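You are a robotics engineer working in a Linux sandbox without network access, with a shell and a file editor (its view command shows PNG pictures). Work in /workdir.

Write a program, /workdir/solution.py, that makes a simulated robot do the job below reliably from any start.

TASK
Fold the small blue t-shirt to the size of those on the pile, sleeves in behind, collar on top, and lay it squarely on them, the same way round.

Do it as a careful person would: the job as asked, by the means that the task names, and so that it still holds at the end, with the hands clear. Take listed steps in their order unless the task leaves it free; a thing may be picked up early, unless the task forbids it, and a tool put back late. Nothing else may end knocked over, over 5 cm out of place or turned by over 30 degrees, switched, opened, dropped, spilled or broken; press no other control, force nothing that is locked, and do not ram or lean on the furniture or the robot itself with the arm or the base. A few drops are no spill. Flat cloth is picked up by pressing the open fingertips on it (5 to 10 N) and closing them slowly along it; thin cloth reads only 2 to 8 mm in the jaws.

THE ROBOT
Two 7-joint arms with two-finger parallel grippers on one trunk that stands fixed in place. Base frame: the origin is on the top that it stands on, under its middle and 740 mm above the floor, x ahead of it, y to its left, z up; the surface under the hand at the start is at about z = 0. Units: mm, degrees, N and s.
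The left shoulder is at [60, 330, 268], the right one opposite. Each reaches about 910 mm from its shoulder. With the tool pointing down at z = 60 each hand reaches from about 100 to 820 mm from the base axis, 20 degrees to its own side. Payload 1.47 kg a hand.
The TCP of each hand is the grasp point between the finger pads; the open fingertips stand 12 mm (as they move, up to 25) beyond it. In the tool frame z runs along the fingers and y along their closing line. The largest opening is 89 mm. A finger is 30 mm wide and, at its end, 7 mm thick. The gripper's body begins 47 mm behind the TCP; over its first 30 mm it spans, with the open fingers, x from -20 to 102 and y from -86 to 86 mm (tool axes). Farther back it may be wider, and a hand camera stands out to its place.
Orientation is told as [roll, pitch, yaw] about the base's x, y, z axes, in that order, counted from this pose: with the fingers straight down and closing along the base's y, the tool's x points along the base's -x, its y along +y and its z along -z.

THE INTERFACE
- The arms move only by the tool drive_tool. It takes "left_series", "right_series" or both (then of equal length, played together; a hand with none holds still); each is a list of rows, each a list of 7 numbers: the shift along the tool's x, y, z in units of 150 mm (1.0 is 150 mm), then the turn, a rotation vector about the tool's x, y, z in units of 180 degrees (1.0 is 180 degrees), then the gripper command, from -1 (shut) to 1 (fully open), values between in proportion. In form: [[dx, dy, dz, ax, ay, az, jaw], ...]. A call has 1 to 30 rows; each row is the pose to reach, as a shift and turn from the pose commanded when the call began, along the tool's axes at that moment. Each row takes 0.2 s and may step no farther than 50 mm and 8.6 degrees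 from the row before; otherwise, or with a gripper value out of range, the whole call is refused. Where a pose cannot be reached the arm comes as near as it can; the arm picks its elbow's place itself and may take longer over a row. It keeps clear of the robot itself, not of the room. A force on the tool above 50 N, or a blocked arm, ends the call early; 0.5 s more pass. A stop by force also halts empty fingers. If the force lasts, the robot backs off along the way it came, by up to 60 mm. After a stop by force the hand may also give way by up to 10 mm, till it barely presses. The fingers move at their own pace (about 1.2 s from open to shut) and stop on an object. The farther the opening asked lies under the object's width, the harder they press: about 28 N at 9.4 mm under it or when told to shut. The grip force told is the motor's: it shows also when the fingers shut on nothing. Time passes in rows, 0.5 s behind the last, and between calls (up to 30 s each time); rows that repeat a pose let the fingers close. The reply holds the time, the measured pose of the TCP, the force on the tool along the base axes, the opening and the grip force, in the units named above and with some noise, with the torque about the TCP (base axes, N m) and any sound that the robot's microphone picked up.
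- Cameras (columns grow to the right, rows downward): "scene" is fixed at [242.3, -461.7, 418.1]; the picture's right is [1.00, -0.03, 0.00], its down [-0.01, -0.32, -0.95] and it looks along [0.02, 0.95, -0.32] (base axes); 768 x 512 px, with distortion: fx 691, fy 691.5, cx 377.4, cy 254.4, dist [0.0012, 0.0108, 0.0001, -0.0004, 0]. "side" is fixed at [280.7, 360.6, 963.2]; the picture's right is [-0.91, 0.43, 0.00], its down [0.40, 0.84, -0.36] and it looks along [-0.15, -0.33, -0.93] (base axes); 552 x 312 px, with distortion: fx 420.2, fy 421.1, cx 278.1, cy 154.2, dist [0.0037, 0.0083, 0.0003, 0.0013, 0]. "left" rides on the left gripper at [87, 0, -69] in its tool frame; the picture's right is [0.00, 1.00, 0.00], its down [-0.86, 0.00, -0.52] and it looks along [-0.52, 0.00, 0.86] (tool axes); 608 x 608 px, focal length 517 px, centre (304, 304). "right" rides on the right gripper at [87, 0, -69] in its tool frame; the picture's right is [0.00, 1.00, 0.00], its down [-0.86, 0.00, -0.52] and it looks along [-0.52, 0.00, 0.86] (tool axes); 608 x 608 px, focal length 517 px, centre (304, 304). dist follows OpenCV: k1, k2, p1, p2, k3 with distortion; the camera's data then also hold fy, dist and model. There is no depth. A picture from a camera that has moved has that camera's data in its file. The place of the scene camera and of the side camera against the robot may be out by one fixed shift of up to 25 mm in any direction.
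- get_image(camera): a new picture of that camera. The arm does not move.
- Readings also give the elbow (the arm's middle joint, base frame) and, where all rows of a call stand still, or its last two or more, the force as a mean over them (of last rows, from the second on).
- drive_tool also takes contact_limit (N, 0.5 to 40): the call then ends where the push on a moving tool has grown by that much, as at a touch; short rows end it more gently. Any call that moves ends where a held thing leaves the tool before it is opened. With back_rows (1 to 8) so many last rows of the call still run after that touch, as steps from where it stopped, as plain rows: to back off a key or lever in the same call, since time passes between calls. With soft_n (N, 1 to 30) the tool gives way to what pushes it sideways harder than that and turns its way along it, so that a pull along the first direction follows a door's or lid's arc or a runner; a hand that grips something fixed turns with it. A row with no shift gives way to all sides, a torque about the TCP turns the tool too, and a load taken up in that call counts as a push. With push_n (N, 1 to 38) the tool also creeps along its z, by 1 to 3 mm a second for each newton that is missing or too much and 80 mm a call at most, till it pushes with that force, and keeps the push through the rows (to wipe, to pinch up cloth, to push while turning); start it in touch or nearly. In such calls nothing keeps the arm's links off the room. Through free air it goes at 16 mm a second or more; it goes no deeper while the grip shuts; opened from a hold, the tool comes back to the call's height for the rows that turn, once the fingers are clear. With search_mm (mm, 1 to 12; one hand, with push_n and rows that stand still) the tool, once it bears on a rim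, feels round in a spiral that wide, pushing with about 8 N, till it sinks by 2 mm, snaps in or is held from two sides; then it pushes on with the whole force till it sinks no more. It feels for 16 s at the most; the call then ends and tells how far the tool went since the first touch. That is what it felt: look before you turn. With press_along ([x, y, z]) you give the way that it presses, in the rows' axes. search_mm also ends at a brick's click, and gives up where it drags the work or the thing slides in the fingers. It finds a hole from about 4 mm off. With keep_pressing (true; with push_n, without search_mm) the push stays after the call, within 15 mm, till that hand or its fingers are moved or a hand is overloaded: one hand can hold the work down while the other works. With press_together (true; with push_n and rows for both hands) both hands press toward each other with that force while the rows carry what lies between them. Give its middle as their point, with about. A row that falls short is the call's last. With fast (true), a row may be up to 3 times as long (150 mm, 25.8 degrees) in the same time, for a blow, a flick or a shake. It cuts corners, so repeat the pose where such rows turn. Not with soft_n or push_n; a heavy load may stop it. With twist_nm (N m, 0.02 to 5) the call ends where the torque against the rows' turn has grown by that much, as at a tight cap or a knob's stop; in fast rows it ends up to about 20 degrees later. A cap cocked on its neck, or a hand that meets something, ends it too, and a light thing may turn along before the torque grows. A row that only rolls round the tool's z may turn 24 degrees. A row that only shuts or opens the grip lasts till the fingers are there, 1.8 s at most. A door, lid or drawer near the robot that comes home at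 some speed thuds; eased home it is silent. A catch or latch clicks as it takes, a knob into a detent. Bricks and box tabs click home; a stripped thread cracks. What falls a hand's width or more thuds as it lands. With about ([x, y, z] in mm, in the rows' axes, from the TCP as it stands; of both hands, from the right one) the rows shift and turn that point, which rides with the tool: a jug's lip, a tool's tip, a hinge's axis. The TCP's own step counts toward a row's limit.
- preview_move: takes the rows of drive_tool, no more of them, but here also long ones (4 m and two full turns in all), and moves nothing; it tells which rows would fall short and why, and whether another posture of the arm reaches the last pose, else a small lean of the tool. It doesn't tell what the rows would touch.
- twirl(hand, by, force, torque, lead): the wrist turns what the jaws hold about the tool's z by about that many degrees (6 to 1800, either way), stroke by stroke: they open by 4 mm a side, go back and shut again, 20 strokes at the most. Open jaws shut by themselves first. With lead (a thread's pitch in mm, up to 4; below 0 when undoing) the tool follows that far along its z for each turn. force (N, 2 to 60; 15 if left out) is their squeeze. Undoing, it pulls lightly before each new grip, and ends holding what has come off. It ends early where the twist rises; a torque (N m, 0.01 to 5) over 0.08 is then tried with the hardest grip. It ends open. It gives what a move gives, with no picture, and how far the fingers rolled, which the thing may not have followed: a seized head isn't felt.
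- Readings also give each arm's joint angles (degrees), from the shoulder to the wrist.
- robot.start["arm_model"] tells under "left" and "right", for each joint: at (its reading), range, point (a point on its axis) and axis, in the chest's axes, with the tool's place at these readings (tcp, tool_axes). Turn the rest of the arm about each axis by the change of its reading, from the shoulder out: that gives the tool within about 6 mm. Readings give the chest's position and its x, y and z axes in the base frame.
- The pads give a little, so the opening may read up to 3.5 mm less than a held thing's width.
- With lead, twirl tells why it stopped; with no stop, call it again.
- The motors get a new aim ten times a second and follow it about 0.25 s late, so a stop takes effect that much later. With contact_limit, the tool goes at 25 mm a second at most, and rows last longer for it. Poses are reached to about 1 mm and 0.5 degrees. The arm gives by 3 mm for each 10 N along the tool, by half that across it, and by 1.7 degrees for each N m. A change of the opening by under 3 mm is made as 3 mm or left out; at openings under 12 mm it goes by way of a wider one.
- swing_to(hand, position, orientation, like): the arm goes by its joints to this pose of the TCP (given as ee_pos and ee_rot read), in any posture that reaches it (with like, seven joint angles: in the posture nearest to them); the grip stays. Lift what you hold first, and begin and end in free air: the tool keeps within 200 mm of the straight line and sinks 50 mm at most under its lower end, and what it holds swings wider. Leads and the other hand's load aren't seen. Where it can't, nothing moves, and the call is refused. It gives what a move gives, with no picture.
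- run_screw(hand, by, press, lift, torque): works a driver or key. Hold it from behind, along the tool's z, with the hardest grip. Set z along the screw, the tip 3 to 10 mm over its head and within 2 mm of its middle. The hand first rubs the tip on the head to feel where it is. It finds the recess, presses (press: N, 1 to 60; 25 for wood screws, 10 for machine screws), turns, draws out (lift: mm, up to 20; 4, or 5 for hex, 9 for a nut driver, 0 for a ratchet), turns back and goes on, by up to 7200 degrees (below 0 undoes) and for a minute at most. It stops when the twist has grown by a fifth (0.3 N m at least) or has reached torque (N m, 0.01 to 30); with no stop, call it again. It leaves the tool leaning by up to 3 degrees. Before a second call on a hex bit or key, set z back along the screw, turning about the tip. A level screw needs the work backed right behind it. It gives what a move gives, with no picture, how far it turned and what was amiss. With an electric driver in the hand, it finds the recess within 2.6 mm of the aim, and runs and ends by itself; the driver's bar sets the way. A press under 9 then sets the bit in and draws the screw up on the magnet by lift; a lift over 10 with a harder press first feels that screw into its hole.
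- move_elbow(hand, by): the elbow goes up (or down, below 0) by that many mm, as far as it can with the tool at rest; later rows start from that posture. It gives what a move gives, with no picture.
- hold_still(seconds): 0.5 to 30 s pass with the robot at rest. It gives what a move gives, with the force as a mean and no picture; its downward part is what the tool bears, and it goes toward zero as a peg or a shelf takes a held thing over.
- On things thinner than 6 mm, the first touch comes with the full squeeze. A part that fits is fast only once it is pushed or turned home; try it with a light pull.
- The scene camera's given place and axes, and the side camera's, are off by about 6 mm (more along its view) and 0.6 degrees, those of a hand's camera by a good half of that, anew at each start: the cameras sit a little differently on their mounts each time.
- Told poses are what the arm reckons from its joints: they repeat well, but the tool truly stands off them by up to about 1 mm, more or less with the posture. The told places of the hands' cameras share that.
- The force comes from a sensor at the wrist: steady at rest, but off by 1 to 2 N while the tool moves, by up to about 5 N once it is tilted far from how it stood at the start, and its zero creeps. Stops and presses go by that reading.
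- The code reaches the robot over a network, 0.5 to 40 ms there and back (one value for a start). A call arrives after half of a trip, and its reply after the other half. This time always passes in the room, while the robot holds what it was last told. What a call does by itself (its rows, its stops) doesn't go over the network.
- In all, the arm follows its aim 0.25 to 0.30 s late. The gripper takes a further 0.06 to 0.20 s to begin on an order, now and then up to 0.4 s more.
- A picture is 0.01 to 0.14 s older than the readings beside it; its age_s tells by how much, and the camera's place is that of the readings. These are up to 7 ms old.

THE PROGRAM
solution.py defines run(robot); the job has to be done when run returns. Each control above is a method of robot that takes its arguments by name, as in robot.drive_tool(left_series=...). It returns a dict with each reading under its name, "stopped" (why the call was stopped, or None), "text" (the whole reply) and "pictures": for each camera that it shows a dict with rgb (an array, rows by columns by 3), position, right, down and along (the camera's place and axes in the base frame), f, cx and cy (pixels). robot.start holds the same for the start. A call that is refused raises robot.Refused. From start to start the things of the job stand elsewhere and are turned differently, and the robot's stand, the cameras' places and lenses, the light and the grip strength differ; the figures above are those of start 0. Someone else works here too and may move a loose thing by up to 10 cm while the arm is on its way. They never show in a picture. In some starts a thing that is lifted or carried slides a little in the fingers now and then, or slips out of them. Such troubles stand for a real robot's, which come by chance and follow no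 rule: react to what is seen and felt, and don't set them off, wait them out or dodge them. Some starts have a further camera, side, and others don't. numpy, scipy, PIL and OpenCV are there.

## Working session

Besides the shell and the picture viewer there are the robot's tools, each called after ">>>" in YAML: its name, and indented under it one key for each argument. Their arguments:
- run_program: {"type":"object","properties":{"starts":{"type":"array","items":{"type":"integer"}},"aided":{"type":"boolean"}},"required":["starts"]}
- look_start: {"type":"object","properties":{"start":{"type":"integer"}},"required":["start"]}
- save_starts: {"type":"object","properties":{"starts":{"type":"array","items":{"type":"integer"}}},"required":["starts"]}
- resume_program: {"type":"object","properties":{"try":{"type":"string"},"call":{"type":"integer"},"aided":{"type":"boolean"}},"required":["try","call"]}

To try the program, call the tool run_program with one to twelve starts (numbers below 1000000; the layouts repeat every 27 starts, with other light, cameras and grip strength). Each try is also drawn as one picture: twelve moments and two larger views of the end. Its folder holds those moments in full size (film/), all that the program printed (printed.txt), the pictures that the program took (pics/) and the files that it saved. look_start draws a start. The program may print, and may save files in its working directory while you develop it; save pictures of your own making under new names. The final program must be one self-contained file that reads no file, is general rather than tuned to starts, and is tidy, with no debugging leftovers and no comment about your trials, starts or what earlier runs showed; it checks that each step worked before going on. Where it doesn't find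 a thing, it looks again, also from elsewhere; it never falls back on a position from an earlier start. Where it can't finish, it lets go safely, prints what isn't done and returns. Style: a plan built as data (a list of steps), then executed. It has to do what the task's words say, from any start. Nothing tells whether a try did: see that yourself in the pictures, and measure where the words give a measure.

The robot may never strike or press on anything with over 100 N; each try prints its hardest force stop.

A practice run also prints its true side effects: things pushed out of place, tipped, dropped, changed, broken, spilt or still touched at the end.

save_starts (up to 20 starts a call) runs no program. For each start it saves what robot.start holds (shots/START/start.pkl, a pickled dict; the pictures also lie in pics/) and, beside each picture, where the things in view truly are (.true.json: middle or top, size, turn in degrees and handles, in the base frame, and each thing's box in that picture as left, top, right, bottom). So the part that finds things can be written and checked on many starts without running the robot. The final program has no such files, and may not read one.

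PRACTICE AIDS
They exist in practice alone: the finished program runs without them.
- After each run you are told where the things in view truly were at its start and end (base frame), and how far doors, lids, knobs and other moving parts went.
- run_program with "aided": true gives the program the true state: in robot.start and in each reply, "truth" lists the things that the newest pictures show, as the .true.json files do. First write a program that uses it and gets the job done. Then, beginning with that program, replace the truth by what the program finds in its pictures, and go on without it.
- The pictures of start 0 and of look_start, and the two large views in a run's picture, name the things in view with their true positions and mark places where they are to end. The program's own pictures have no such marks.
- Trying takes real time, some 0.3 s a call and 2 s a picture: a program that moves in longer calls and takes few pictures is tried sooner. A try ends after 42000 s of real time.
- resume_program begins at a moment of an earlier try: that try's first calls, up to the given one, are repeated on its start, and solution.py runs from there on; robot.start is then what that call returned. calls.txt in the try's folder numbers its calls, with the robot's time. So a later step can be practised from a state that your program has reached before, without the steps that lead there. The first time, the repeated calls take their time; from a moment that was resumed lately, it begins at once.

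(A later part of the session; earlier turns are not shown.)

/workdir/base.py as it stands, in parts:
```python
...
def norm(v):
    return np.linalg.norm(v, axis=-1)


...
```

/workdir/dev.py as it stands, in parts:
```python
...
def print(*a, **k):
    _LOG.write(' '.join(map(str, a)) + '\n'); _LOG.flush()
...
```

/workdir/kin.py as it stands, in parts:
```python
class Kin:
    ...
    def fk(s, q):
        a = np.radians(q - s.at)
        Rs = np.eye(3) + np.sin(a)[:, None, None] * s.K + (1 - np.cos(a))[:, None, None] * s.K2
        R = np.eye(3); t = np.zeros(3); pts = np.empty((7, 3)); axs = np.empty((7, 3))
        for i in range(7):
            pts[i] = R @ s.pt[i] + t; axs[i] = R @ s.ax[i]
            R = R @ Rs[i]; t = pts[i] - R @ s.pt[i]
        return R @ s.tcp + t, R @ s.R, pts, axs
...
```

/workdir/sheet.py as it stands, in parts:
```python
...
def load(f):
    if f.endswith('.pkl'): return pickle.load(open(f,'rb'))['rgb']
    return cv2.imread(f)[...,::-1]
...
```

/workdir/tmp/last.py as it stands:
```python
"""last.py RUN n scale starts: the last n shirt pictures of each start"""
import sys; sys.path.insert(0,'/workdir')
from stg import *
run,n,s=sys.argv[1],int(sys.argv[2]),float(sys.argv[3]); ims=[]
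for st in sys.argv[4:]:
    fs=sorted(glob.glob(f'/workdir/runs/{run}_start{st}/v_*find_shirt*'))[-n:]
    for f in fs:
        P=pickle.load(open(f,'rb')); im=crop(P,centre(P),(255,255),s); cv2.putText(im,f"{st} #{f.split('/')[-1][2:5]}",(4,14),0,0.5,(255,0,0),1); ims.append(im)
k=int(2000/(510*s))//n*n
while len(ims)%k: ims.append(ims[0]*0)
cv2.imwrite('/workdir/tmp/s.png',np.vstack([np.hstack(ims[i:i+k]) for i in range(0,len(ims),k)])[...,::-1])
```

```bash
cd /workdir && cat fin.py tmp/t2.py; rm -f tmp/s.png; python3 fin.py 019 103 105 84 102 99 89 98 83 91 && ls -la tmp/s.png
```

```text
"""fin.py RUN starts: the pile before and after, in the pile's frame"""
import sys,glob,pickle
from stg import *
run=sys.argv[1]; rows=[]
for st in sys.argv[2:]:
    d=f'/workdir/runs/{run}_start{st}/'
    f=sorted(glob.glob(d+'v_*check_pile_[lr]*'))
    if not f: continue
    P0=pickle.load(open(sorted(glob.glob(d+'v_*find_pile*'))[-1],'rb'))
    T=[t for t in P0['truth'] or [] if t['name'].startswith('folded')]
    l=[x for x in open(d+'log.txt') if x.startswith('PILE')][0]; m=re.findall(r'-?[\d.]+',l); c=np.array([float(m[0]),float(m[1])]); ang=float(m[2])
    P=pickle.load(open(f[-1],'rb')); s=1.3
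    im=crop(P,c,(165,150),s,80,ang)
    H,W=im.shape[:2]
    for a,b,col in((229/2,189/2,(255,0,0)),(229/2+25,189/2+25,(255,128,0))): cv2.rectangle(im,(int(W/2-b*s),int(H/2-a*s)),(int(W/2+b*s),int(H/2+a*s)),col,1)
    cv2.putText(im,st,(4,16),0,0.6,(255,0,0),2); rows.append(im)
while len(rows)%4: rows.append(rows[0]*0)
cv2.imwrite('/workdir/tmp/s.png',np.vstack([np.hstack(rows[i:i+4]) for i in range(0,len(rows),4)])[...,::-1])
import sys; sys.path.insert(0,'/workdir')
from stg import *
cols=[]
for a in sys.argv[1:]:
    run,st=a.split(':'); d=f'/workdir/runs/{run}_start{st}/'
    fs=sorted(glob.glob(d+'v_*find_shirt*')+glob.glob(d+'v_*look_[lr]*')); col=[]
    fin=sorted(glob.glob(d+'v_*check_pile_[lr]*')+glob.glob(d+'v_*stack_[lr]*'))
    for f in fs[-3:][::2]+fin[-1:]:
        P=pickle.load(open(f,'rb')); im=crop(P,centre(P),(170,150),0.72,80 if f in fin else 10); cv2.putText(im,f"{a} #{f.split('/')[-1][2:5]}",(4,14),0,0.5,(255,0,0),1); col.append(im)
    while len(col)<3: col.append(col[0]*0)
    cols.append(np.vstack(col))
cv2.imwrite('/workdir/tmp/s.png',np.hstack(cols)[...,::-1])
-rw-r--r-- 1 agent agent 2068127 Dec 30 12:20 tmp/s.png
```

View /workdir/tmp/s.png

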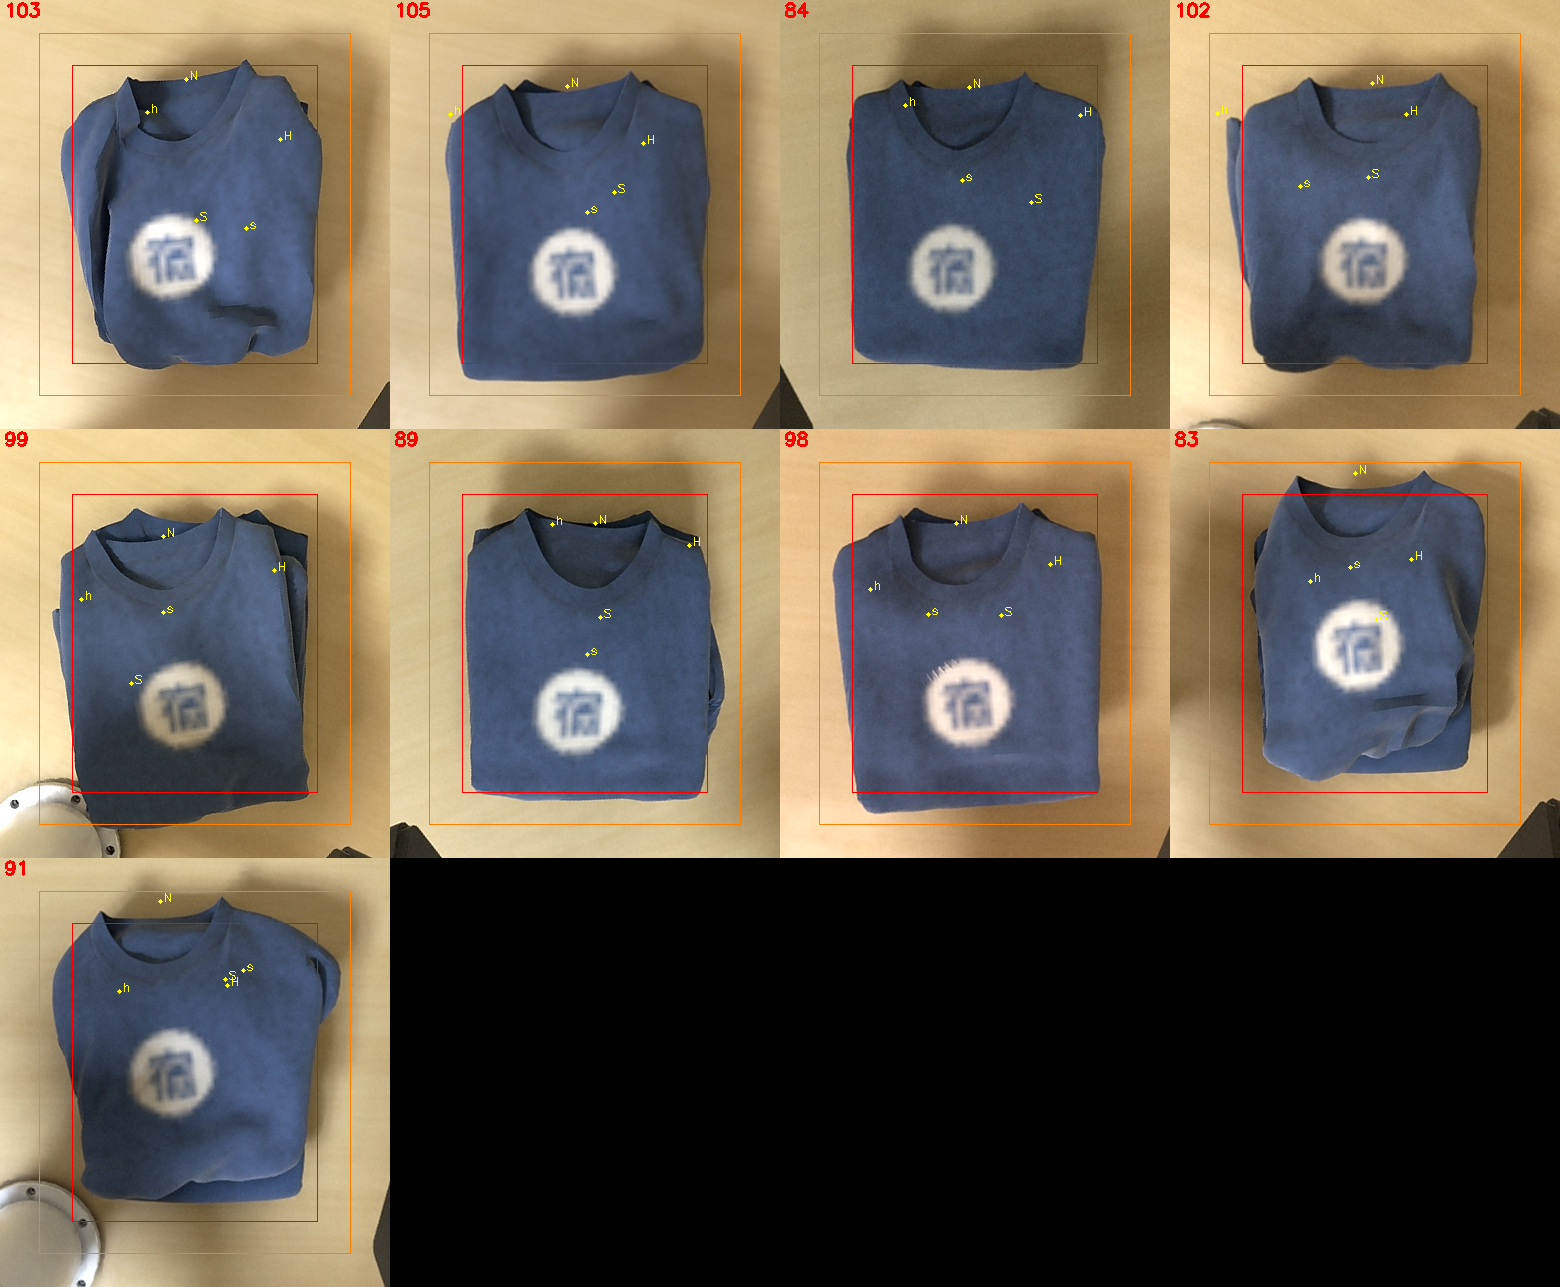

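```bash
cd /workdir && python3 -c "
import cv2,numpy as np
a=[cv2.imread('runs/019_start106/film/'+f) for f in ('09_157s.png','10_176s.png')]
print(a[0].shape)
cv2.imwrite('tmp/s.png',np.hstack(a))"; cat kin.py | head -60; grep -h "pinch n=[0-9]* l:.* r:" runs/01[4-9]_*/log.txt | wc -l
```

```text
(400, 640, 3)
class Kin:
    def __init__(s, model, chest):
        s.at = np.array(model['at'], float); s.lim = np.array(model['range'], float)
        s.pt = np.array(model['point'], float) + chest
        s.ax = np.array(model['axis'], float); s.ax /= np.linalg.norm(s.ax, axis=1)[:, None]
        s.tcp = np.array(model['tcp'], float) + chest
        s.R = np.array(model['tool_axes'], float).T
        s.K = np.array([[[0, -a[2], a[1]], [a[2], 0, -a[0]], [-a[1], a[0], 0]] for a in s.ax]); s.K2 = s.K @ s.K
    def fk(s, q):
        a = np.radians(q - s.at)
        Rs = np.eye(3) + np.sin(a)[:, None, None] * s.K + (1 - np.cos(a))[:, None, None] * s.K2
        R = np.eye(3); t = np.zeros(3); pts = np.empty((7, 3)); axs = np.empty((7, 3))
        for i in range(7):
            pts[i] = R @ s.pt[i] + t; axs[i] = R @ s.ax[i]
            R = R @ Rs[i]; t = pts[i] - R @ s.pt[i]
        return R @ s.tcp + t, R @ s.R, pts, axs
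    def ik(s, p, R, q, n=40, rest=0.0):
        q = np.array(q, float)
        for _ in range(n):
            p0, Rc, pts, axs = s.fk(q)
            e = np.r_[p - p0, 250 * cv2.Rodrigues(R @ Rc.T)[0].ravel()]
            err = np.linalg.norm(e)
            if err < 0.3 and not rest: break
            J = np.vstack([np.cross(axs, p0 - pts).T, 250 * axs.T])
            Ji = J.T @ np.linalg.inv(J @ J.T + 200 * np.eye(6))
            dq = Ji @ e
            if rest:
                u = (q - s.lim.mean(1)) / (s.lim[:, 1] - s.lim[:, 0]) * 2
                d = -rest * (u ** 5 + np.array([0, 0, 1, 0, 0, 0, 0]) * u)
                dq += d - Ji @ (J @ d)
            dq *= min(1, 0.35 / (np.abs(dq).max() + 1e-9))
            q = np.clip(q + np.degrees(dq), s.lim[:, 0] + 2, s.lim[:, 1] - 2)
        return q, err
def side_ori(heading, tilt, flip=False):
    """fingers tilted from straight down toward heading; camera under the hand, or above with flip"""
    return ori(0, -tilt, heading) @ (np.diag([-1.0, -1, 1]) if flip else np.eye(3))
856
```

View /workdir/tmp/s.png

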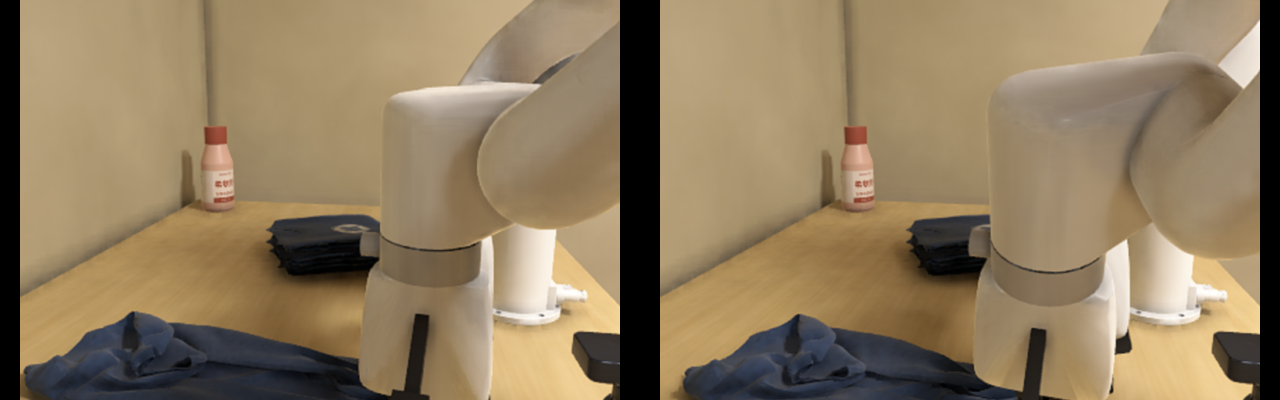

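```bash
cd /workdir && cat > tmp/k1.py <<'E'
import pickle,numpy as np,cv2,glob,re
exec(open('kin.py').read())
np.set_printoptions(precision=0,suppress=True,linewidth=200)
S=pickle.load(open(sorted(glob.glob('shots/*/start.pkl'))[0],'rb'))
print([k for k in S])
ch=np.array(S.get('chest position',S.get('chest_position',[0,0,268])))
K={h:Kin(S['arm_model'][h],ch) for h in ('left','right')}
print(K['left'].lim.T)
for name,ql,qr in (('#65',[-17,-43,90,153,69,49,98],[3,-33,72,164,50,42,127]),('#66',[-20,-42,94,152,72,47,96],[-1,-29,77,164,51,37,127]),('#75',[-12,-37,87,155,68,44,99],[2,-38,76,163,54,47,126]),('#76',[-9,-26,78,161,87,32,76],[-2,-21,78,161,76,24,106])):
    print(name)
    for h,q in (('left',ql),('right',qr)):
        t,R,pts,ax=K[h].fk(np.array(q,float)); print(h,'tcp',t,'elbow',pts[3],'j5',pts[4],'j6',pts[5],'ax6',(ax[5]*100),'j7',pts[6])
E
python3 tmp/k1.py
```

```text
['stopped', 'text', 'time_s', 'left_ee_pos', 'left_ee_rot', 'left_ft_force', 'left_torque', 'left_opening', 'left_gripper_force', 'left_joint angles', 'left_elbow', 'right_ee_pos', 'right_ee_rot', 'right_ft_force', 'right_torque', 'right_opening', 'right_gripper_force', 'right_joint angles', 'right_elbow', 'chest position', 'chest axes', 'pictures', 'arm_model']
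[[-175. -116. -175.   -3. -175.  -95. -175.]
 [ 175.  118.  175.  181.  175.  178.  175.]]
#65
left tcp [195.  23.  39.] elbow [-116.  221.  482.] j5 [126.  60. 285.] j6 [126.  60. 285.] ax6 [28. 96. -7.] j7 [197.  33. 188.]
right tcp [179. -90.  44.] elbow [ -88. -288.  523.] j5 [ 114. -116.  293.] j6 [ 114. -116.  293.] ax6 [-48.  87.  -3.] j7 [180. -84. 194.]
#66
left tcp [194.  14.  29.] elbow [-109.  213.  483.] j5 [125.  55. 275.] j6 [125.  55. 275.] ax6 [26. 96. -9.] j7 [197.  27. 178.]
right tcp [180. -88.  31.] elbow [ -71. -277.  530.] j5 [ 114. -115.  279.] j6 [ 114. -115.  279.] ax6 [-48.  88.  -3.] j7 [181. -82. 181.]
#75
left tcp [182.  18.  44.] elbow [-100.  242.  504.] j5 [117.  69. 289.] j6 [117.  69. 289.] ax6 [ 31.  94. -11.] j7 [187.  35. 193.]
right tcp [167. -88.  43.] elbow [-112. -285.  507.] j5 [ 103. -108.  292.] j6 [ 103. -108.  292.] ax6 [-48.  88.  -5.] j7 [168. -78. 192.]
#76
left tcp [216.  29.  50.] elbow [-49. 261. 536.] j5 [142. 108. 284.] j6 [142. 108. 284.] ax6 [-13.  92. -36.] j7 [217.  82. 190.]
right tcp [194. -21.  47.] elbow [ -33. -275.  545.] j5 [ 116. -100.  280.] j6 [ 116. -100.  280.] ax6 [-12.  95.  28.] j7 [193. -64. 191.]
```

```bash
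cd /workdir && cat > tmp/k2.py <<'E'
import glob,re,numpy as np
rows=[]
for f in sorted(glob.glob('runs/01[2-9]_*/log.txt')):
    L=open(f).read().split('\n')
    for i,l in enumerate(L):
        m=re.match(r'#(\d+) \[.*?t=([\d.]+)\] pinch n=(\d+) l:\[(.*?)\] \[(.*?)\] F\[(.*?)\] o([\d.]+) g[\d.]+ r:\[(.*?)\] \[(.*?)\] F\[(.*?)\] o([\d.]+)',l)
        if m and float(m[7])<15:
            pl,pr=np.array(m[4].split(),float),np.array(m[8].split(),float)
            d=np.linalg.norm(pl-pr)
            prev=[x for x in L[max(i-3,0):i] if ' pinch ' in x]
            q=re.search(r' q (.*)',L[i+1]) or re.search(r' q (.*)',L[i+2])
            if d<150 and prev:
                p=re.match(r'#(\d+) \[.*?t=([\d.]+)\] pinch n=(\d+) l:\[(.*?)\] \[(.*?)\] F\[(.*?)\] o([\d.]+) g[\d.]+ r:\[(.*?)\] \[(.*?)\]',prev[-1])
                p0,p1=np.array(p[4].split(),float),np.array(p[8].split(),float)
                print(f[5:18],m[1],'dt %.1f'%(float(m[2])-float(p[2])),'d0 %.0f d %.0f'%(np.linalg.norm(p0-p1),d),m[4],'|',m[5],'|',m[8],'|',m[9],'F',m[6],'/',m[10],'o',m[7],m[11],q and q[1])
E
python3 tmp/k2.py | cut -c1-260
```

```text
012_start15/l 46 dt 3.9 d0 128 d 124 318 342 30.5 | 0 14 150 | 426 281 27.3 | 0 -8 150 F -4.7, 2.9, 4.8 / 2.1, -2.5, 7.3 o 0.0 1.9 [36 -24 -69 176 -59 12 -5] [-112 -71 151 43 38 73 75]
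012_start18/l 32 dt 2.5 d0 140 d 139 328 187 27.0 | 0 0 -100 | 340 49 27.3 | 0 -0 80 F 0.1, 0.1, 6.2 / 0.0, -0.2, 5.7 o 2.3 2.3 [-51 -44 90 157 68 48 60] [-96 -23 150 128 21 34 138]
012_start22/l 59 dt 2.7 d0 108 d 104 632 92 29.7 | 0 -8 -96 | 621 -11 29.6 | 0 -0 84 F -1.3, 0.6, 7.4 / -0.5, 0.3, 7.3 o 3.1 3.7 [11 42 12 92 -1 44 104] [-117 -62 128 77 50 65 101]
012_start22/l 68 dt 2.6 d0 153 d 146 419 136 35.6 | 0 0 86 | 411 -10 32.6 | 0 -16 86 F -1.8, -0.7, 9.2 / 0.1, -1.3, 8.8 o 6.1 6.8 [84 17 -53 140 27 32 -85] [17 18 23 137 20 16 114]
012_start24/l 57 dt 2.6 d0 122 d 119 566 229 30.1 | -0 0 -77 | 598 114 28.7 | 0 -5 104 F -1.9, 0.3, 7.5 / -1.5, -0.6, 8.0 o 2.8 2.4 [7 26 4 118 -4 36 117] [33 59 9 61 -4 58 116]
012_start24/l 66 dt 2.7 d0 130 d 127 357 181 33.8 | -0 -0 -77 | 389 58 32.9 | 0 -0 103 F -1.7, -0.1, 8.0 / -0.8, -0.2, 8.5 o 7.2 7.6 [32 -1 -5 157 0 24 129] [57 25 -8 120 6 36 123]
012_start9/lo 46 dt 3.2 d0 113 d 101 567 156 32.1 | -0 -30 -106 | 530 62 30.3 | -0 20 -106 F -0.8, 2.4, 7.3 / 0.1, -1.8, 5.4 o 2.8 2.4 [1 33 9 109 34 48 58] [26 36 13 109 12 21 -50]
012_start9/lo 55 dt 2.5 d0 121 d 117 382 206 34.6 | 0 -8 -107 | 358 91 33.8 | 0 6 73 F -1.9, -0.3, 9.5 / -1.7, 0.7, 8.3 o 6.8 6.8 [4 1 15 154 17 26 76] [34 31 24 110 -19 48 176]
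014_start10/l 61 dt 2.6 d0 128 d 126 195 57 28.5 | 0 -0 -106 | 162 -65 28.8 | -0 0 87 F 0.2, -0.9, 7.9 / 0.7, -1.0, 7.8 o 4.0 3.1 [-16 -63 90 156 78 66 85] [0 -28 81 163 54 35 125]
014_start10/l 82 dt 2.8 d0 150 d 142 654 -16 33.9 | -0 0 85 | 642 -157 32.3 | -0 -21 86 F 0.7, 0.1, 6.5 / -1.7, -1.2, 6.8 o 4.0 5.3 [22 58 14 63 -13 61 -59] [9 38 3 100 29 40 84]
015_start10/l 82 dt 2.4 d0 128 d 126 182 37 29.8 | 0 -0 -100 | 161 -87 28.7 | 0 0 85 F 1.9, -0.5, 8.6 / -0.1, -1.2, 7.5 o 2.5 4.0 [-14 -68 90 153 80 70 94] [12 -24 68 168 47 31 130]
015_start10/l 104 dt 3.6 d0 146 d 139 629 -2 32.5 | 0 2 93 | 639 -141 33.9 | -0 -19 93 F -1.0, -0.4, 7.6 / -1.2, -0.6, 7.9 o 4.3 5.6 [20 50 13 77 -10 53 -52] [11 39 3 97 25 43 82]
015_start11/l 69 dt 2.7 d0 131 d 122 365 519 27.9 | -0 -0 -130 | 275 437 31.5 | -0 30 -130 F -1.1, -2.0, 8.7 / -0.6, -1.2, 7.4 o 2.0 2.5 [22 7 -51 152 13 25 9] [-84 -73 143 56 31 33 18]
015_start11/l 92 dt 3.8 d0 156 d 147 696 320 31.9 | 0 0 -124 | 614 198 28.9 | -0 -20 62 F -1.9, 0.0, 7.9 / -1.9, -1.6, 7.2 o 0.0 4.8 [-1 46 3 84 -3 50 58] [-116 -71 136 57 61 51 134]
015_start11/l 104 dt 3.2 d0 153 d 142 704 309 33.6 | 0 8 -126 | 620 195 28.9 | 0 29 -126 F -0.8, -1.9, 8.7 / -1.8, -3.0, 7.5 o 3.6 4.5 [1 44 3 87 -13 45 67] [16 67 40 70 -51 29 13]
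015_start18/l 74 dt 2.5 d0 123 d 121 180 35 28.6 | -0 -0 -91 | 180 -86 29.7 | -0 0 90 F -0.2, 0.3, 7.9 / 1.4, -0.3, 7.4 o 3.5 4.7 [-14 -47 92 154 70 52 108] [6 -22 70 166 45 30 123]
015_start18/l 97 dt 3.1 d0 150 d 140 566 115 34.6 | -0 0 120 | 640 -4 33.6 | -0 -21 120 F -0.9, -0.6, 8.2 / -1.4, -0.7, 7.2 o 5.9 3.5 [15 31 9 110 -7 40 -33] [15 55 13 70 11 59 77]
015_start22/l 62 dt 2.8 d0 115 d 111 152 34 29.3 | 0 -5 -91 | 166 -76 28.9 | 0 0 97 F -0.8, 1.5, 8.6 / 0.3, -1.7, 8.7 o 2.4 2.7 [-5 -62 89 158 83 63 106] [7 -22 72 165 46 30 118]
015_start22/l 85 dt 3.2 d0 149 d 139 592 129 35.4 | 0 0 108 | 637 -3 32.2 | -0 -20 108 F -1.9, -0.9, 8.0 / -1.3, -1.6, 7.3 o 6.1 5.4 [14 34 7 104 -5 42 -49] [13 51 15 79 11 50 88]
015_start24/l 64 dt 3.4 d0 112 d 108 240 114 27.2 | 0 -5 -82 | 251 7 28.2 | 0 0 98 F -3.2, 2.0, 15.0 / 1.4, -0.5, 7.3 o 1.6 2.4 [-7 -19 69 167 53 24 110] [-49 -23 114 144 41 34 113]
015_start5/lo 68 dt 2.5 d0 121 d 117 275 398 29.6 | -0 -10 -98 | 254 283 27.3 | -0 -0 90 F -0.3, -0.6, 7.7 / -0.4, -2.1, 8.8 o 2.1 3.2 [-23 -17 1 173 18 30 44] [-72 -64 124 78 55 66 135]
015_start9/lo 61 dt 2.6 d0 131 d 127 275 437 29.6 | 0 -18 -130 | 196 338 30.9 | 0 -0 -130 F 0.4, -1.4, 8.7 / 0.8, -1.3, 7.9 o 2.8 2.8 [-25 -6 -6 161 8 42 12] [54 66 46 62 -45 69 48]
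016_start0/lo 71 dt 2.4 d0 109 d 109 175 205 31.0 | -0 17 -88 | 183 96 30.4 | 0 -20 92 F 0.4, 3.8, 2.6 / 0.3, -4.1, 0.1 o 0.0 0.0 [26 -28 40 176 15 42 140] [-26 -54 101 141 97 51 95]
016_start0/lo 81 dt 2.4 d0 110 d 106 179 201 33.9 | 0 16 -88 | 183 95 33.7 | 0 -21 92 F 0.1, 11.1, -2.7 / 0.5, -11.5, 2.8 o 0.0 0.0 [25 -30 42 176 18 42 138] [-27 -47 103 142 96 46 93]
016_start0/lo 92 dt 3.5 d0 110 d 91 191 179 28.5 | 2 10 -88 | 187 88 33.1 | 0 -25 92 F -0.1, 0.3, 1.8 / 0.3, -1.2, -0.4 o 1.6 0.0 [24 -26 42 176 19 34 137] [-24 -54 100 145 105 53 89]
016_start10/l 62 dt 2.8 d0 121 d 118 173 18 28.4 | -0 -3 -105 | 156 -99 28.8 | 0 0 85 F -1.0, 0.9, 8.3 / 0.3, -1.1, 7.6 o 2.8 2.8 [-15 -49 93 152 74 54 94] [25 -21 54 171 39 27 136]
016_start11/l 89 dt 3.0 d0 149 d 141 390 511 29.2 | 0 0 -133 | 290 412 32.6 | -0 26 -133 F 1.5, -1.1, 7.6 / -1.0, -1.5, 6.7 o 3.1 2.0 [-17 7 -11 149 4 25 15] [58 68 33 57 -58 46 56]
016_start12/l 62 dt 3.0 d0 119 d 110 144 39 30.2 | 0 -3 -92 | 164 -69 28.4 | -0 -1 97 F 1.0, 0.5, 7.7 / 0.1, -1.9, 7.5 o 2.4 2.4 [-3 -59 89 158 79 61 109] [4 -24 77 164 51 31 115]
016_start12/l 85 dt 3.5 d0 146 d 140 605 155 30.1 | 9 13 104 | 637 19 30.2 | 9 -3 102 F 0.2, 0.9, 6.4 / 0.4, -1.0, 6.8 o 3.3 4.5 [11 36 3 100 19 47 -78] [19 66 23 50 -16 74 113]
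016_start18/l 85 dt 2.7 d0 113 d 112 176 26 29.5 | -0 -3 -88 | 181 -86 29.0 | 0 0 92 F 1.1, 1.2, 7.6 / -0.2, 0.8, 9.2 o 3.5 2.7 [-13 -53 91 154 76 56 109] [1 -26 75 165 51 33 116]
016_start21/l 88 dt 2.6 d0 103 d 101 161 19 28.9 | -0 -7 -90 | 168 -82 29.9 | 0 -0 92 F -1.1, 1.8, 8.3 / -0.4, -1.1, 9.6 o 2.0 2.8 [-8 -57 91 156 84 58 105] [8 -24 71 166 48 31 121]
016_start22/l 63 dt 3.3 d0 120 d 117 135 48 29.0 | 0 0 -93 | 143 -69 30.0 | -0 -10 97 F 1.3, 0.1, 7.8 / 0.6, -1.1, 6.8 o 2.4 2.4 [-2 -84 88 158 86 84 108] [40 -15 43 172 52 16 116]
016_start22/l 85 dt 2.8 d0 145 d 139 610 150 35.7 | -0 0 103 | 639 14 34.5 | 0 -25 103 F -1.6, -0.3, 8.0 / -1.1, -1.3, 6.8 o 4.8 5.4 [13 35 6 102 -4 43 -56] [10 53 20 78 12 48 92]
016_start24/l 62 dt 2.7 d0 127 d 121 158 85 29.1 | 0 0 -86 | 188 -32 31.6 | 0 -22 105 F 1.3, 0.8, 7.0 / 0.3, -2.1, 8.8 o 2.0 2.4 [11 -25 71 167 49 32 128] [8 -7 62 162 84 18 66]
016_start3/lo 79 dt 3.0 d0 123 d 118 138 94 29.6 | 0 -0 -90 | 142 -24 30.8 | 0 -14 102 F 0.2, 1.7, 8.4 / 0.1, -0.8, 6.7 o 3.3 1.5 [31 -21 52 172 39 27 136] [18 -9 66 164 67 14 98]
016_start5/lo 77 dt 2.6 d0 138 d 128 298 449 29.6 | -0 -25 -106 | 262 326 27.5 | 0 5 -106 F -0.8, 1.0, 9.7 / -0.2, -2.0, 7.6 o 2.5 2.5 [-16 2 -20 153 21 48 20] [49 61 39 70 -40 57 18]
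016_start5/lo 100 dt 3.5 d0 155 d 148 622 246 30.1 | -9 -16 -144 | 497 166 32.3 | -10 0 -146 F -0.5, -1.4, 7.8 / -0.5, -1.6, 7.6 o 0.0 4.4 [3 47 6 80 0 71 42] [-104 -61 132 75 57 66 -15]
016_start5/lo 112 dt 3.0 d0 156 d 150 627 238 30.8 | -9 -15 -145 | 501 157 33.1 | -9 0 -146 F 0.4, 0.3, 7.8 / -1.6, 0.6, 9.2 o 2.5 5.5 [3 48 6 79 -2 71 43] [-104 -60 132 76 56 65 -16]
018_start56/l 66 dt 2.6 d0 118 d 116 202 49 28.3 | 0 -1 -105 | 167 -62 29.3 | -0 -1 86 F 0.9, 0.0, 7.7 / 1.4, -0.1, 6.1 o 2.8 4.0 [-18 -54 91 155 74 57 87] [-2 -29 82 162 57 35 122]
018_start57/l 69 dt 2.8 d0 122 d 117 188 122 30.2 | 0 6 -84 | 196 5 28.7 | -0 -6 96 F -1.7, 0.2, 7.0 / 1.0, -0.9, 7.3 o 2.9 2.9 [-0 -31 74 167 47 40 124] [-21 -57 94 149 82 59 96]
018_start60/l 85 dt 2.6 d0 131 d 130 219 104 29.4 | 0 1 -75 | 244 -24 28.7 | -0 0 105 F -0.5, 1.2, 6.7 / -0.2, 0.6, 9.6 o 2.4 2.9 [-10 -25 76 164 49 33 126] [-32 -45 97 147 66 50 88]
018_start62/l 61 dt 2.5 d0 115 d 114 176 64 27.6 | 0 0 -84 | 206 -46 27.4 | 0 -3 106 F -1.9, 1.6, 10.0 / -0.5, -1.1, 8.4 o 1.5 2.7 [-10 -64 89 158 79 66 110] [-20 -44 92 155 71 49 86]
018_start66/l 75 dt 2.5 d0 125 d 120 118 56 28.9 | -0 -0 -96 | 104 -63 31.1 | 0 -7 98 F 0.0, 1.0, 7.6 / -0.4, -1.9, 8.5 o 4.5 3.1 [13 -24 76 164 49 32 127] [44 -17 47 172 46 19 129]
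018_start68/l 64 dt 3.6 d0 128 d 114 217 104 27.5 | 1 2 -88 | 211 -10 27.5 | 0 -3 92 F -0.7, 2.0, 8.7 / -0.4, -1.6, 7.6 o 0.0 0.0 [-12 -29 81 163 51 35 113] [-30 -23 102 152 52 31 115]
018_start68/l 75 dt 2.8 d0 127 d 126 213 112 29.1 | 0 3 -87 | 216 -14 28.7 | -0 -2 92 F -0.2, 1.7, 8.7 / 0.6, -0.8, 9.1 o 3.2 2.5 [-9 -29 77 164 50 36 115] [-25 -54 94 148 75 58 100]
018_start71/l 63 dt 2.6 d0 117 d 114 210 25 29.0 | 0 -1 -82 | 236 -86 29.1 | 0 -1 102 F 0.9, 0.9, 7.2 / -1.1, -1.6, 9.9 o 2.3 3.0 [-22 -75 91 149 84 76 108] [-17 -20 81 161 45 29 100]
018_start73/l 63 dt 2.6 d0 117 d 114 203 117 29.4 | 0 -0 -95 | 191 4 29.2 | 0 0 87 F 0.4, 0.1, 8.6 / -0.3, -1.3, 7.7 o 2.7 2.4 [12 -21 56 170 40 27 114] [-22 -56 95 145 72 60 112]
018_start75/l 63 dt 2.5 d0 117 d 115 190 68 28.4 | 0 -1 -92 | 185 -47 29.0 | 0 -0 88 F -0.1, 0.0, 7.0 / -1.1, -0.7, 7.2 o 3.2 2.4 [-12 -50 88 159 73 54 101] [-13 -39 90 156 65 45 113]
018_start78/l 86 dt 2.7 d0 117 d 115 204 90 28.7 | 0 -0 -85 | 218 -24 29.1 | 0 -1 95 F -1.1, 0.8, 7.4 / 0.2, -1.3, 8.0 o 2.5 2.9 [-5 -24 76 164 49 31 120] [-25 -55 93 149 75 59 96]
019_start102/ 66 dt 2.8 d0 120 d 118 180 50 29.2 | -0 -2 -89 | 188 -68 28.7 | 0 0 91 F 0.5, 0.4, 7.5 / 0.4, -0.6, 8.2 o 2.4 2.4 [-11 -54 89 157 75 57 106] [-11 -39 87 160 64 44 109]
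019_start102/ 89 dt 3.0 d0 131 d 121 521 138 36.5 | 0 30 117 | 575 30 35.1 | 0 -9 117 F -1.0, 1.4, 6.7 / -0.9, -1.2, 7.2 o 4.0 6.4 [25 19 -4 132 76 22 -112] [18 45 19 88 -6 48 99]
019_start103/ 95 dt 2.3 d0 118 d 114 201 24 28.3 | 0 -1 -85 | 204 -90 28.8 | 0 0 95 F 1.2, -0.6, 6.2 / -0.9, -2.3, 10.7 o 4.8 2.7 [-20 -77 90 150 85 78 106] [-5 -23 75 164 47 31 111]
019_start103/ 118 dt 3.0 d0 130 d 119 628 115 34.9 | 0 19 104 | 657 0 36.5 | -0 -20 104 F -0.5, 0.2, 7.2 / -1.8, -1.8, 7.7 o 4.4 4.8 [12 36 6 104 24 33 -80] [14 54 14 73 11 52 92]
019_start105/ 69 dt 2.8 d0 118 d 116 218 100 28.9 | 0 -0 -89 | 216 -16 28.3 | -0 -1 91 F -0.6, 1.7, 7.6 / 0.5, -0.6, 8.7 o 2.0 2.8 [-9 -24 76 164 49 31 112] [-29 -26 100 151 52 34 115]
019_start105/ 92 dt 2.9 d0 142 d 132 609 150 33.8 | -0 0 109 | 650 25 34.1 | -0 -25 109 F -1.4, 0.3, 7.6 / -0.5, -1.8, 7.5 o 5.6 6.0 [13 35 5 102 -4 43 -50] [10 58 22 69 7 54 89]
019_start106/ 66 dt 2.9 d0 117 d 112 197 20 27.2 | -0 -4 -98 | 180 -91 28.6 | 0 2 82 F 0.2, 0.6, 6.1 / -0.5, -1.8, 6.7 o 0.0 2.4 [-20 -42 94 152 72 47 96] [-1 -29 77 164 51 37 127]
019_start106/ 76 dt 4.1 d0 114 d 53 215 24 52.4 | 2 -22 -97 | 191 -23 44.8 | 2 -16 81 F 2.5, 3.4, -1.8 / 0.4, -1.9, -2.0 o 2.4 2.4 [-9 -26 78 161 87 32 76] [-2 -21 78 161 76 24 106]
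019_start83/l 68 dt 2.7 d0 119 d 117 200 33 29.3 | 0 -2 -102 | 167 -79 29.1 | 0 1 85 F -1.3, 0.6, 8.2 / -0.3, -1.5, 7.9 o 2.3 2.3 [-19 -46 92 153 70 50 93] [3 -26 76 165 51 34 127]
019_start83/l 91 dt 3.4 d0 138 d 128 632 33 32.6 | 0 1 99 | 657 -93 33.0 | -0 -29 99 F -0.3, 0.7, 7.9 / -0.8, -2.1, 7.3 o 7.6 7.6 [19 48 12 81 -11 52 -48] [17 47 -5 85 41 54 68]
019_start84/l 60 dt 2.7 d0 128 d 121 218 112 30.1 | 0 3 -83 | 229 -8 29.2 | 0 -3 97 F -0.8, 1.8, 6.6 / 0.7, -1.7, 7.9 o 2.4 2.4 [-12 -31 80 163 52 39 117] [-42 -14 109 151 38 26 117]
019_start84/l 83 dt 2.6 d0 123 d 121 646 120 34.8 | 0 0 -108 | 608 5 34.7 | -0 -0 72 F -1.5, 0.1, 7.2 / -2.1, -0.7, 7.9 o 7.1 6.1 [8 44 14 88 -13 50 99] [9 51 31 81 -29 55 156]
019_start89/l 68 dt 2.3 d0 116 d 115 181 72 28.6 | -0 -1 -82 | 211 -39 29.1 | 0 -1 108 F 0.2, 0.5, 9.0 / -0.8, -0.6, 7.9 o 4.3 3.1 [-3 -26 79 163 53 33 125] [-22 -36 93 153 62 43 90]
019_start89/l 91 dt 2.7 d0 127 d 124 688 96 34.6 | 0 0 -115 | 643 -20 33.4 | 0 -0 65 F -2.3, -0.2, 8.2 / -2.4, -0.3, 8.1 o 6.2 5.9 [12 54 13 70 -12 57 92] [12 53 24 74 -23 57 155]
019_start91/l 57 dt 2.8 d0 117 d 114 169 44 28.8 | -0 -0 -98 | 144 -67 28.5 | -0 -0 90 F 1.8, 0.4, 7.8 / -0.4, -1.7, 8.9 o 2.0 2.0 [-10 -53 90 156 74 56 101] [10 -25 75 165 51 31 128]
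019_start91/l 80 dt 3.2 d0 144 d 136 616 24 33.8 | -0 1 90 | 615 -112 34.9 | -0 -24 90 F -0.4, -0.3, 7.1 / -1.6, -1.3, 7.9 o 7.7 5.9 [20 46 12 84 -10 51 -55] [12 36 4 103 34 39 79]
019_start93/l 57 dt 3.0 d0 117 d 112 148 56 28.4 | -0 -0 -90 | 151 -56 29.1 | -0 -1 90 F -0.3, 1.1, 7.9 / -0.3, -1.8, 7.8 o 0.0 2.3 [-4 -61 88 159 77 64 110] [3 -26 80 163 54 32 123]
019_start93/l 68 dt 2.8 d0 117 d 109 128 44 28.2 | -0 -4 -94 | 140 -64 28.8 | -0 -1 92 F 0.7, 2.4, 12.1 / -1.9, -0.9, 8.6 o 0.0 2.3 [12 -20 75 164 52 25 125] [10 -25 75 165 51 31 126]
019_start93/l 79 dt 3.0 d0 122 d 116 116 40 28.6 | 0 -12 -98 | 124 -76 28.7 | -0 -0 94 F -0.3, -0.2, 4.7 / 0.3, -1.4, 9.6 o 0.0 3.1 [35 -11 56 168 62 12 114] [23 -23 66 168 46 29 131]
019_start98/l 67 dt 2.3 d0 117 d 114 224 56 27.8 | -0 -1 -85 | 224 -58 29.4 | -0 -0 94 F -1.4, 1.4, 8.4 / 1.7, 1.2, 6.1 o 2.9 2.6 [-23 -66 90 153 81 69 100] [-22 -22 89 157 46 31 112]
019_start98/l 90 dt 2.3 d0 115 d 112 639 83 34.2 | 0 -2 -86 | 650 -28 34.6 | 0 0 95 F -2.3, 0.1, 7.4 / -1.8, -0.2, 7.2 o 6.1 6.7 [9 45 17 87 -13 49 124] [14 53 20 73 -19 58 122]
019_start99/l 79 dt 2.6 d0 120 d 119 189 38 29.0 | -0 -1 -87 | 198 -81 28.7 | 0 0 93 F -1.3, 1.6, 8.1 / 0.5, -1.1, 8.1 o 2.9 2.6 [-16 -52 91 154 73 56 109] [-7 -25 79 163 50 33 113]
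019_start99/l 102 dt 2.8 d0 124 d 112 551 150 38.3 | -0 29 115 | 600 49 35.1 | -0 -14 115 F -0.7, -0.1, 8.4 / 0.6, -1.0, 7.1 o 4.8 6.4 [19 22 -1 127 65 24 -107] [19 50 17 78 2 51 94]
```

```bash
cd /workdir && cat stg.py; rm -f tmp/s.png; python3 tmp/last.py 019 4 0.75 106 93; grep -A3 -E "^FRAME" runs/019_start93/log.txt | tail -16 | cut -c1-260;  grep -E "^FRAME" runs/019_start106/log.txt | tail -2
```

```text
"""stg.py RUN first last scale starts...: the shirt after each step in its own metric crop (rows = starts)"""
import sys,glob,pickle
exec(open('/workdir/base.py').read())
def crop(P,c,half,s,z=6,ang=0):
    v,u=np.indices((int(2*half[0]*s),int(2*half[1]*s)))
    xy=c+turned(np.dstack([half[0]-v/s,half[1]-u/s]),ang)
    im=cv2.remap(P['rgb'],project(P,np.dstack([xy,u*0+z])).astype(np.float32),None,cv2.INTER_CUBIC)
    im=(255*np.clip(im/255.*1.3,0,1)**0.85).astype(np.uint8)
    for t in P.get('truth') or []:
        if t['name'].startswith('small'):
            for p,l in zip(t['own_corners']+[t['neck']],'hHsSN'):
                d=turned(np.array(p[:2])-c,-ang); q=(int((half[1]-d[1])*s),int((half[0]-d[0])*s)); cv2.circle(im,q,2,(255,255,0),-1); cv2.putText(im,l,(q[0]+3,q[1]),0,0.4,(255,255,0),1)
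    return im
def centre(P):
    b,br=blueness(P['rgb'],1); m=((b>0.1)&~FINGERS&(br>25)).astype(np.uint8); l,n=ndimage.label(cv2.morphologyEx(m,cv2.MORPH_OPEN,disc(3)))
    i=min(range(1,n+1),key=lambda i:norm(np.array(ndimage.center_of_mass(l==i))-304)+(1e3 if (l==i).sum()<4000 else 0)); pts=on_plane(P,np.argwhere(l==i)[:,::-1],5); return (pts.min(0)+pts.max(0))/2
if __name__=='__main__':
    run,a,b,s=sys.argv[1],int(sys.argv[2]),int(sys.argv[3]),float(sys.argv[4]); rows=[]
    for st in sys.argv[5:]:
        fs=sorted(glob.glob(f'/workdir/runs/{run}_start{st}/v_*find_shirt*'))[a:b]; ims=[]
        for f in fs:
            P=pickle.load(open(f,'rb')); im=crop(P,centre(P),(255,255),s); cv2.putText(im,f"{st} #{f.split('/')[-1][2:5]}",(4,14),0,0.5,(255,0,0),1); ims.append(im)
        ims+=[np.zeros((int(510*s),int(510*s),3),np.uint8)]*(b-a-len(ims)); rows.append(np.hstack(ims))
    cv2.imwrite('/workdir/tmp/s.png',np.vstack(rows)[...,::-1])
      T [168 11 19] [169 44 21] [486 -5 19] [470 16 36] [578 18 2] 0.5 46.0 q [4 -66 64 156 57 78 116] [13 -54 58 158 49 67 122]
--
FRAME [564.2  14.4] 1.6 L [85. 85. 83. 83. 77. 75. 65. 57.] R [97. 99. 99. 99. 99. 95. 93. 89.] top [31. 21.  5.  7.  7.  5. -1. 15. 33.] bottom [437. 437. 439. 439. 439. 441. 441. 415. 233.]
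FIT 20 0.0 {'left': [[129, 46, 25, 86, 0, -4, 0], [583, 65, 48, 92, 0, 0, 30]], 'right': [[136, -69, 24, -88, 0, 0, 0], [582, -49, 52, -88, 10, 0, 30]]}
#66 [2981s t=152.6] travel n=6 l:[129 49 136.7] [-0 -4 -94] F[-0.1, 0.1, -0.2] o42.0 g0.1 r:[138 -70 133.5] [-0 0 92] F[-0.4, 0.0, -0.2] o42.4 g0.1
      T [149 1 18] [153 35 9] [468 -8 18] [452 13 36] [562 17 2] 0.5 46.0 q [-0 -86 64 156 69 95 107] [20 -53 54 160 44 66 126]
--
FRAME [547.5  11.3] 2.2 L [83. 85. 83. 81. 77. 75. 65. 55.] R [ 95. 101.  99.  99.  99.  93.  93.  91.] top [31. 21.  7.  7.  9.  5. -1. 17. 33.] bottom [433. 435. 435. 435. 437. 441. 439. 403. 235.]
FIT 6 0.0 {'left': [[116, 41, 27, 83, -2, -12, 0], [566, 62, 48, 92, 0, 0, 30]], 'right': [[123, -78, 24, -86, 0, 0, 0], [566, -52, 52, -88, 10, 0, 30]]}
#77 [3193s t=173.5] travel n=6 l:[116 46 136.7] [-0 -12 -97] F[-0.1, 0.0, 0.2] o42.0 g0.0 r:[124 -78 134.3] [-0 -0 94] F[-0.1, -0.1, 0.0] o42.0 g0.1
      T [130 -7 15] [136 24 5] [452 -13 18] [435 8 36] [544 14 2] 0.51 46.0 q [4 -90 63 162 75 96 105] [21 -60 55 162 48 71 123]
--
FRAME [525.3   4.8] 2.7 L [85. 87. 85. 83. 81. 77. 65. 49.] R [95. 99. 97. 99. 95. 93. 93. 91.] top [33. 21.  7.  7.  9.  3. -1. 15. 33.] bottom [433. 435. 431. 431. 433. 433. 431. 403. 299.]
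NOWAY -9 inf
SETBACK Could not fold the hem up: the arms have no room for the next move.

FRAME [614.9 -85.5] -8.2 L [79. 81. 77. 77. 75. 69. 63. 59.] R [91. 93. 91. 89. 91. 95. 89. 89.] top [27. 17.  5.  7. 11.  5.  1. 17. 87.] bottom [439. 435. 437. 435. 437. 437. 437. 413. 121.]
FRAME [604.  -91.6] -9.0 L [79. 83. 79. 79. 75. 69. 63. 57.] R [89. 91. 89. 87. 89. 91. 91. 89.] top [31. 19.  5.  5.  7.  7.  1. 17. 53.] bottom [433. 437. 437. 437. 437. 435. 437. 407. 139.]
```

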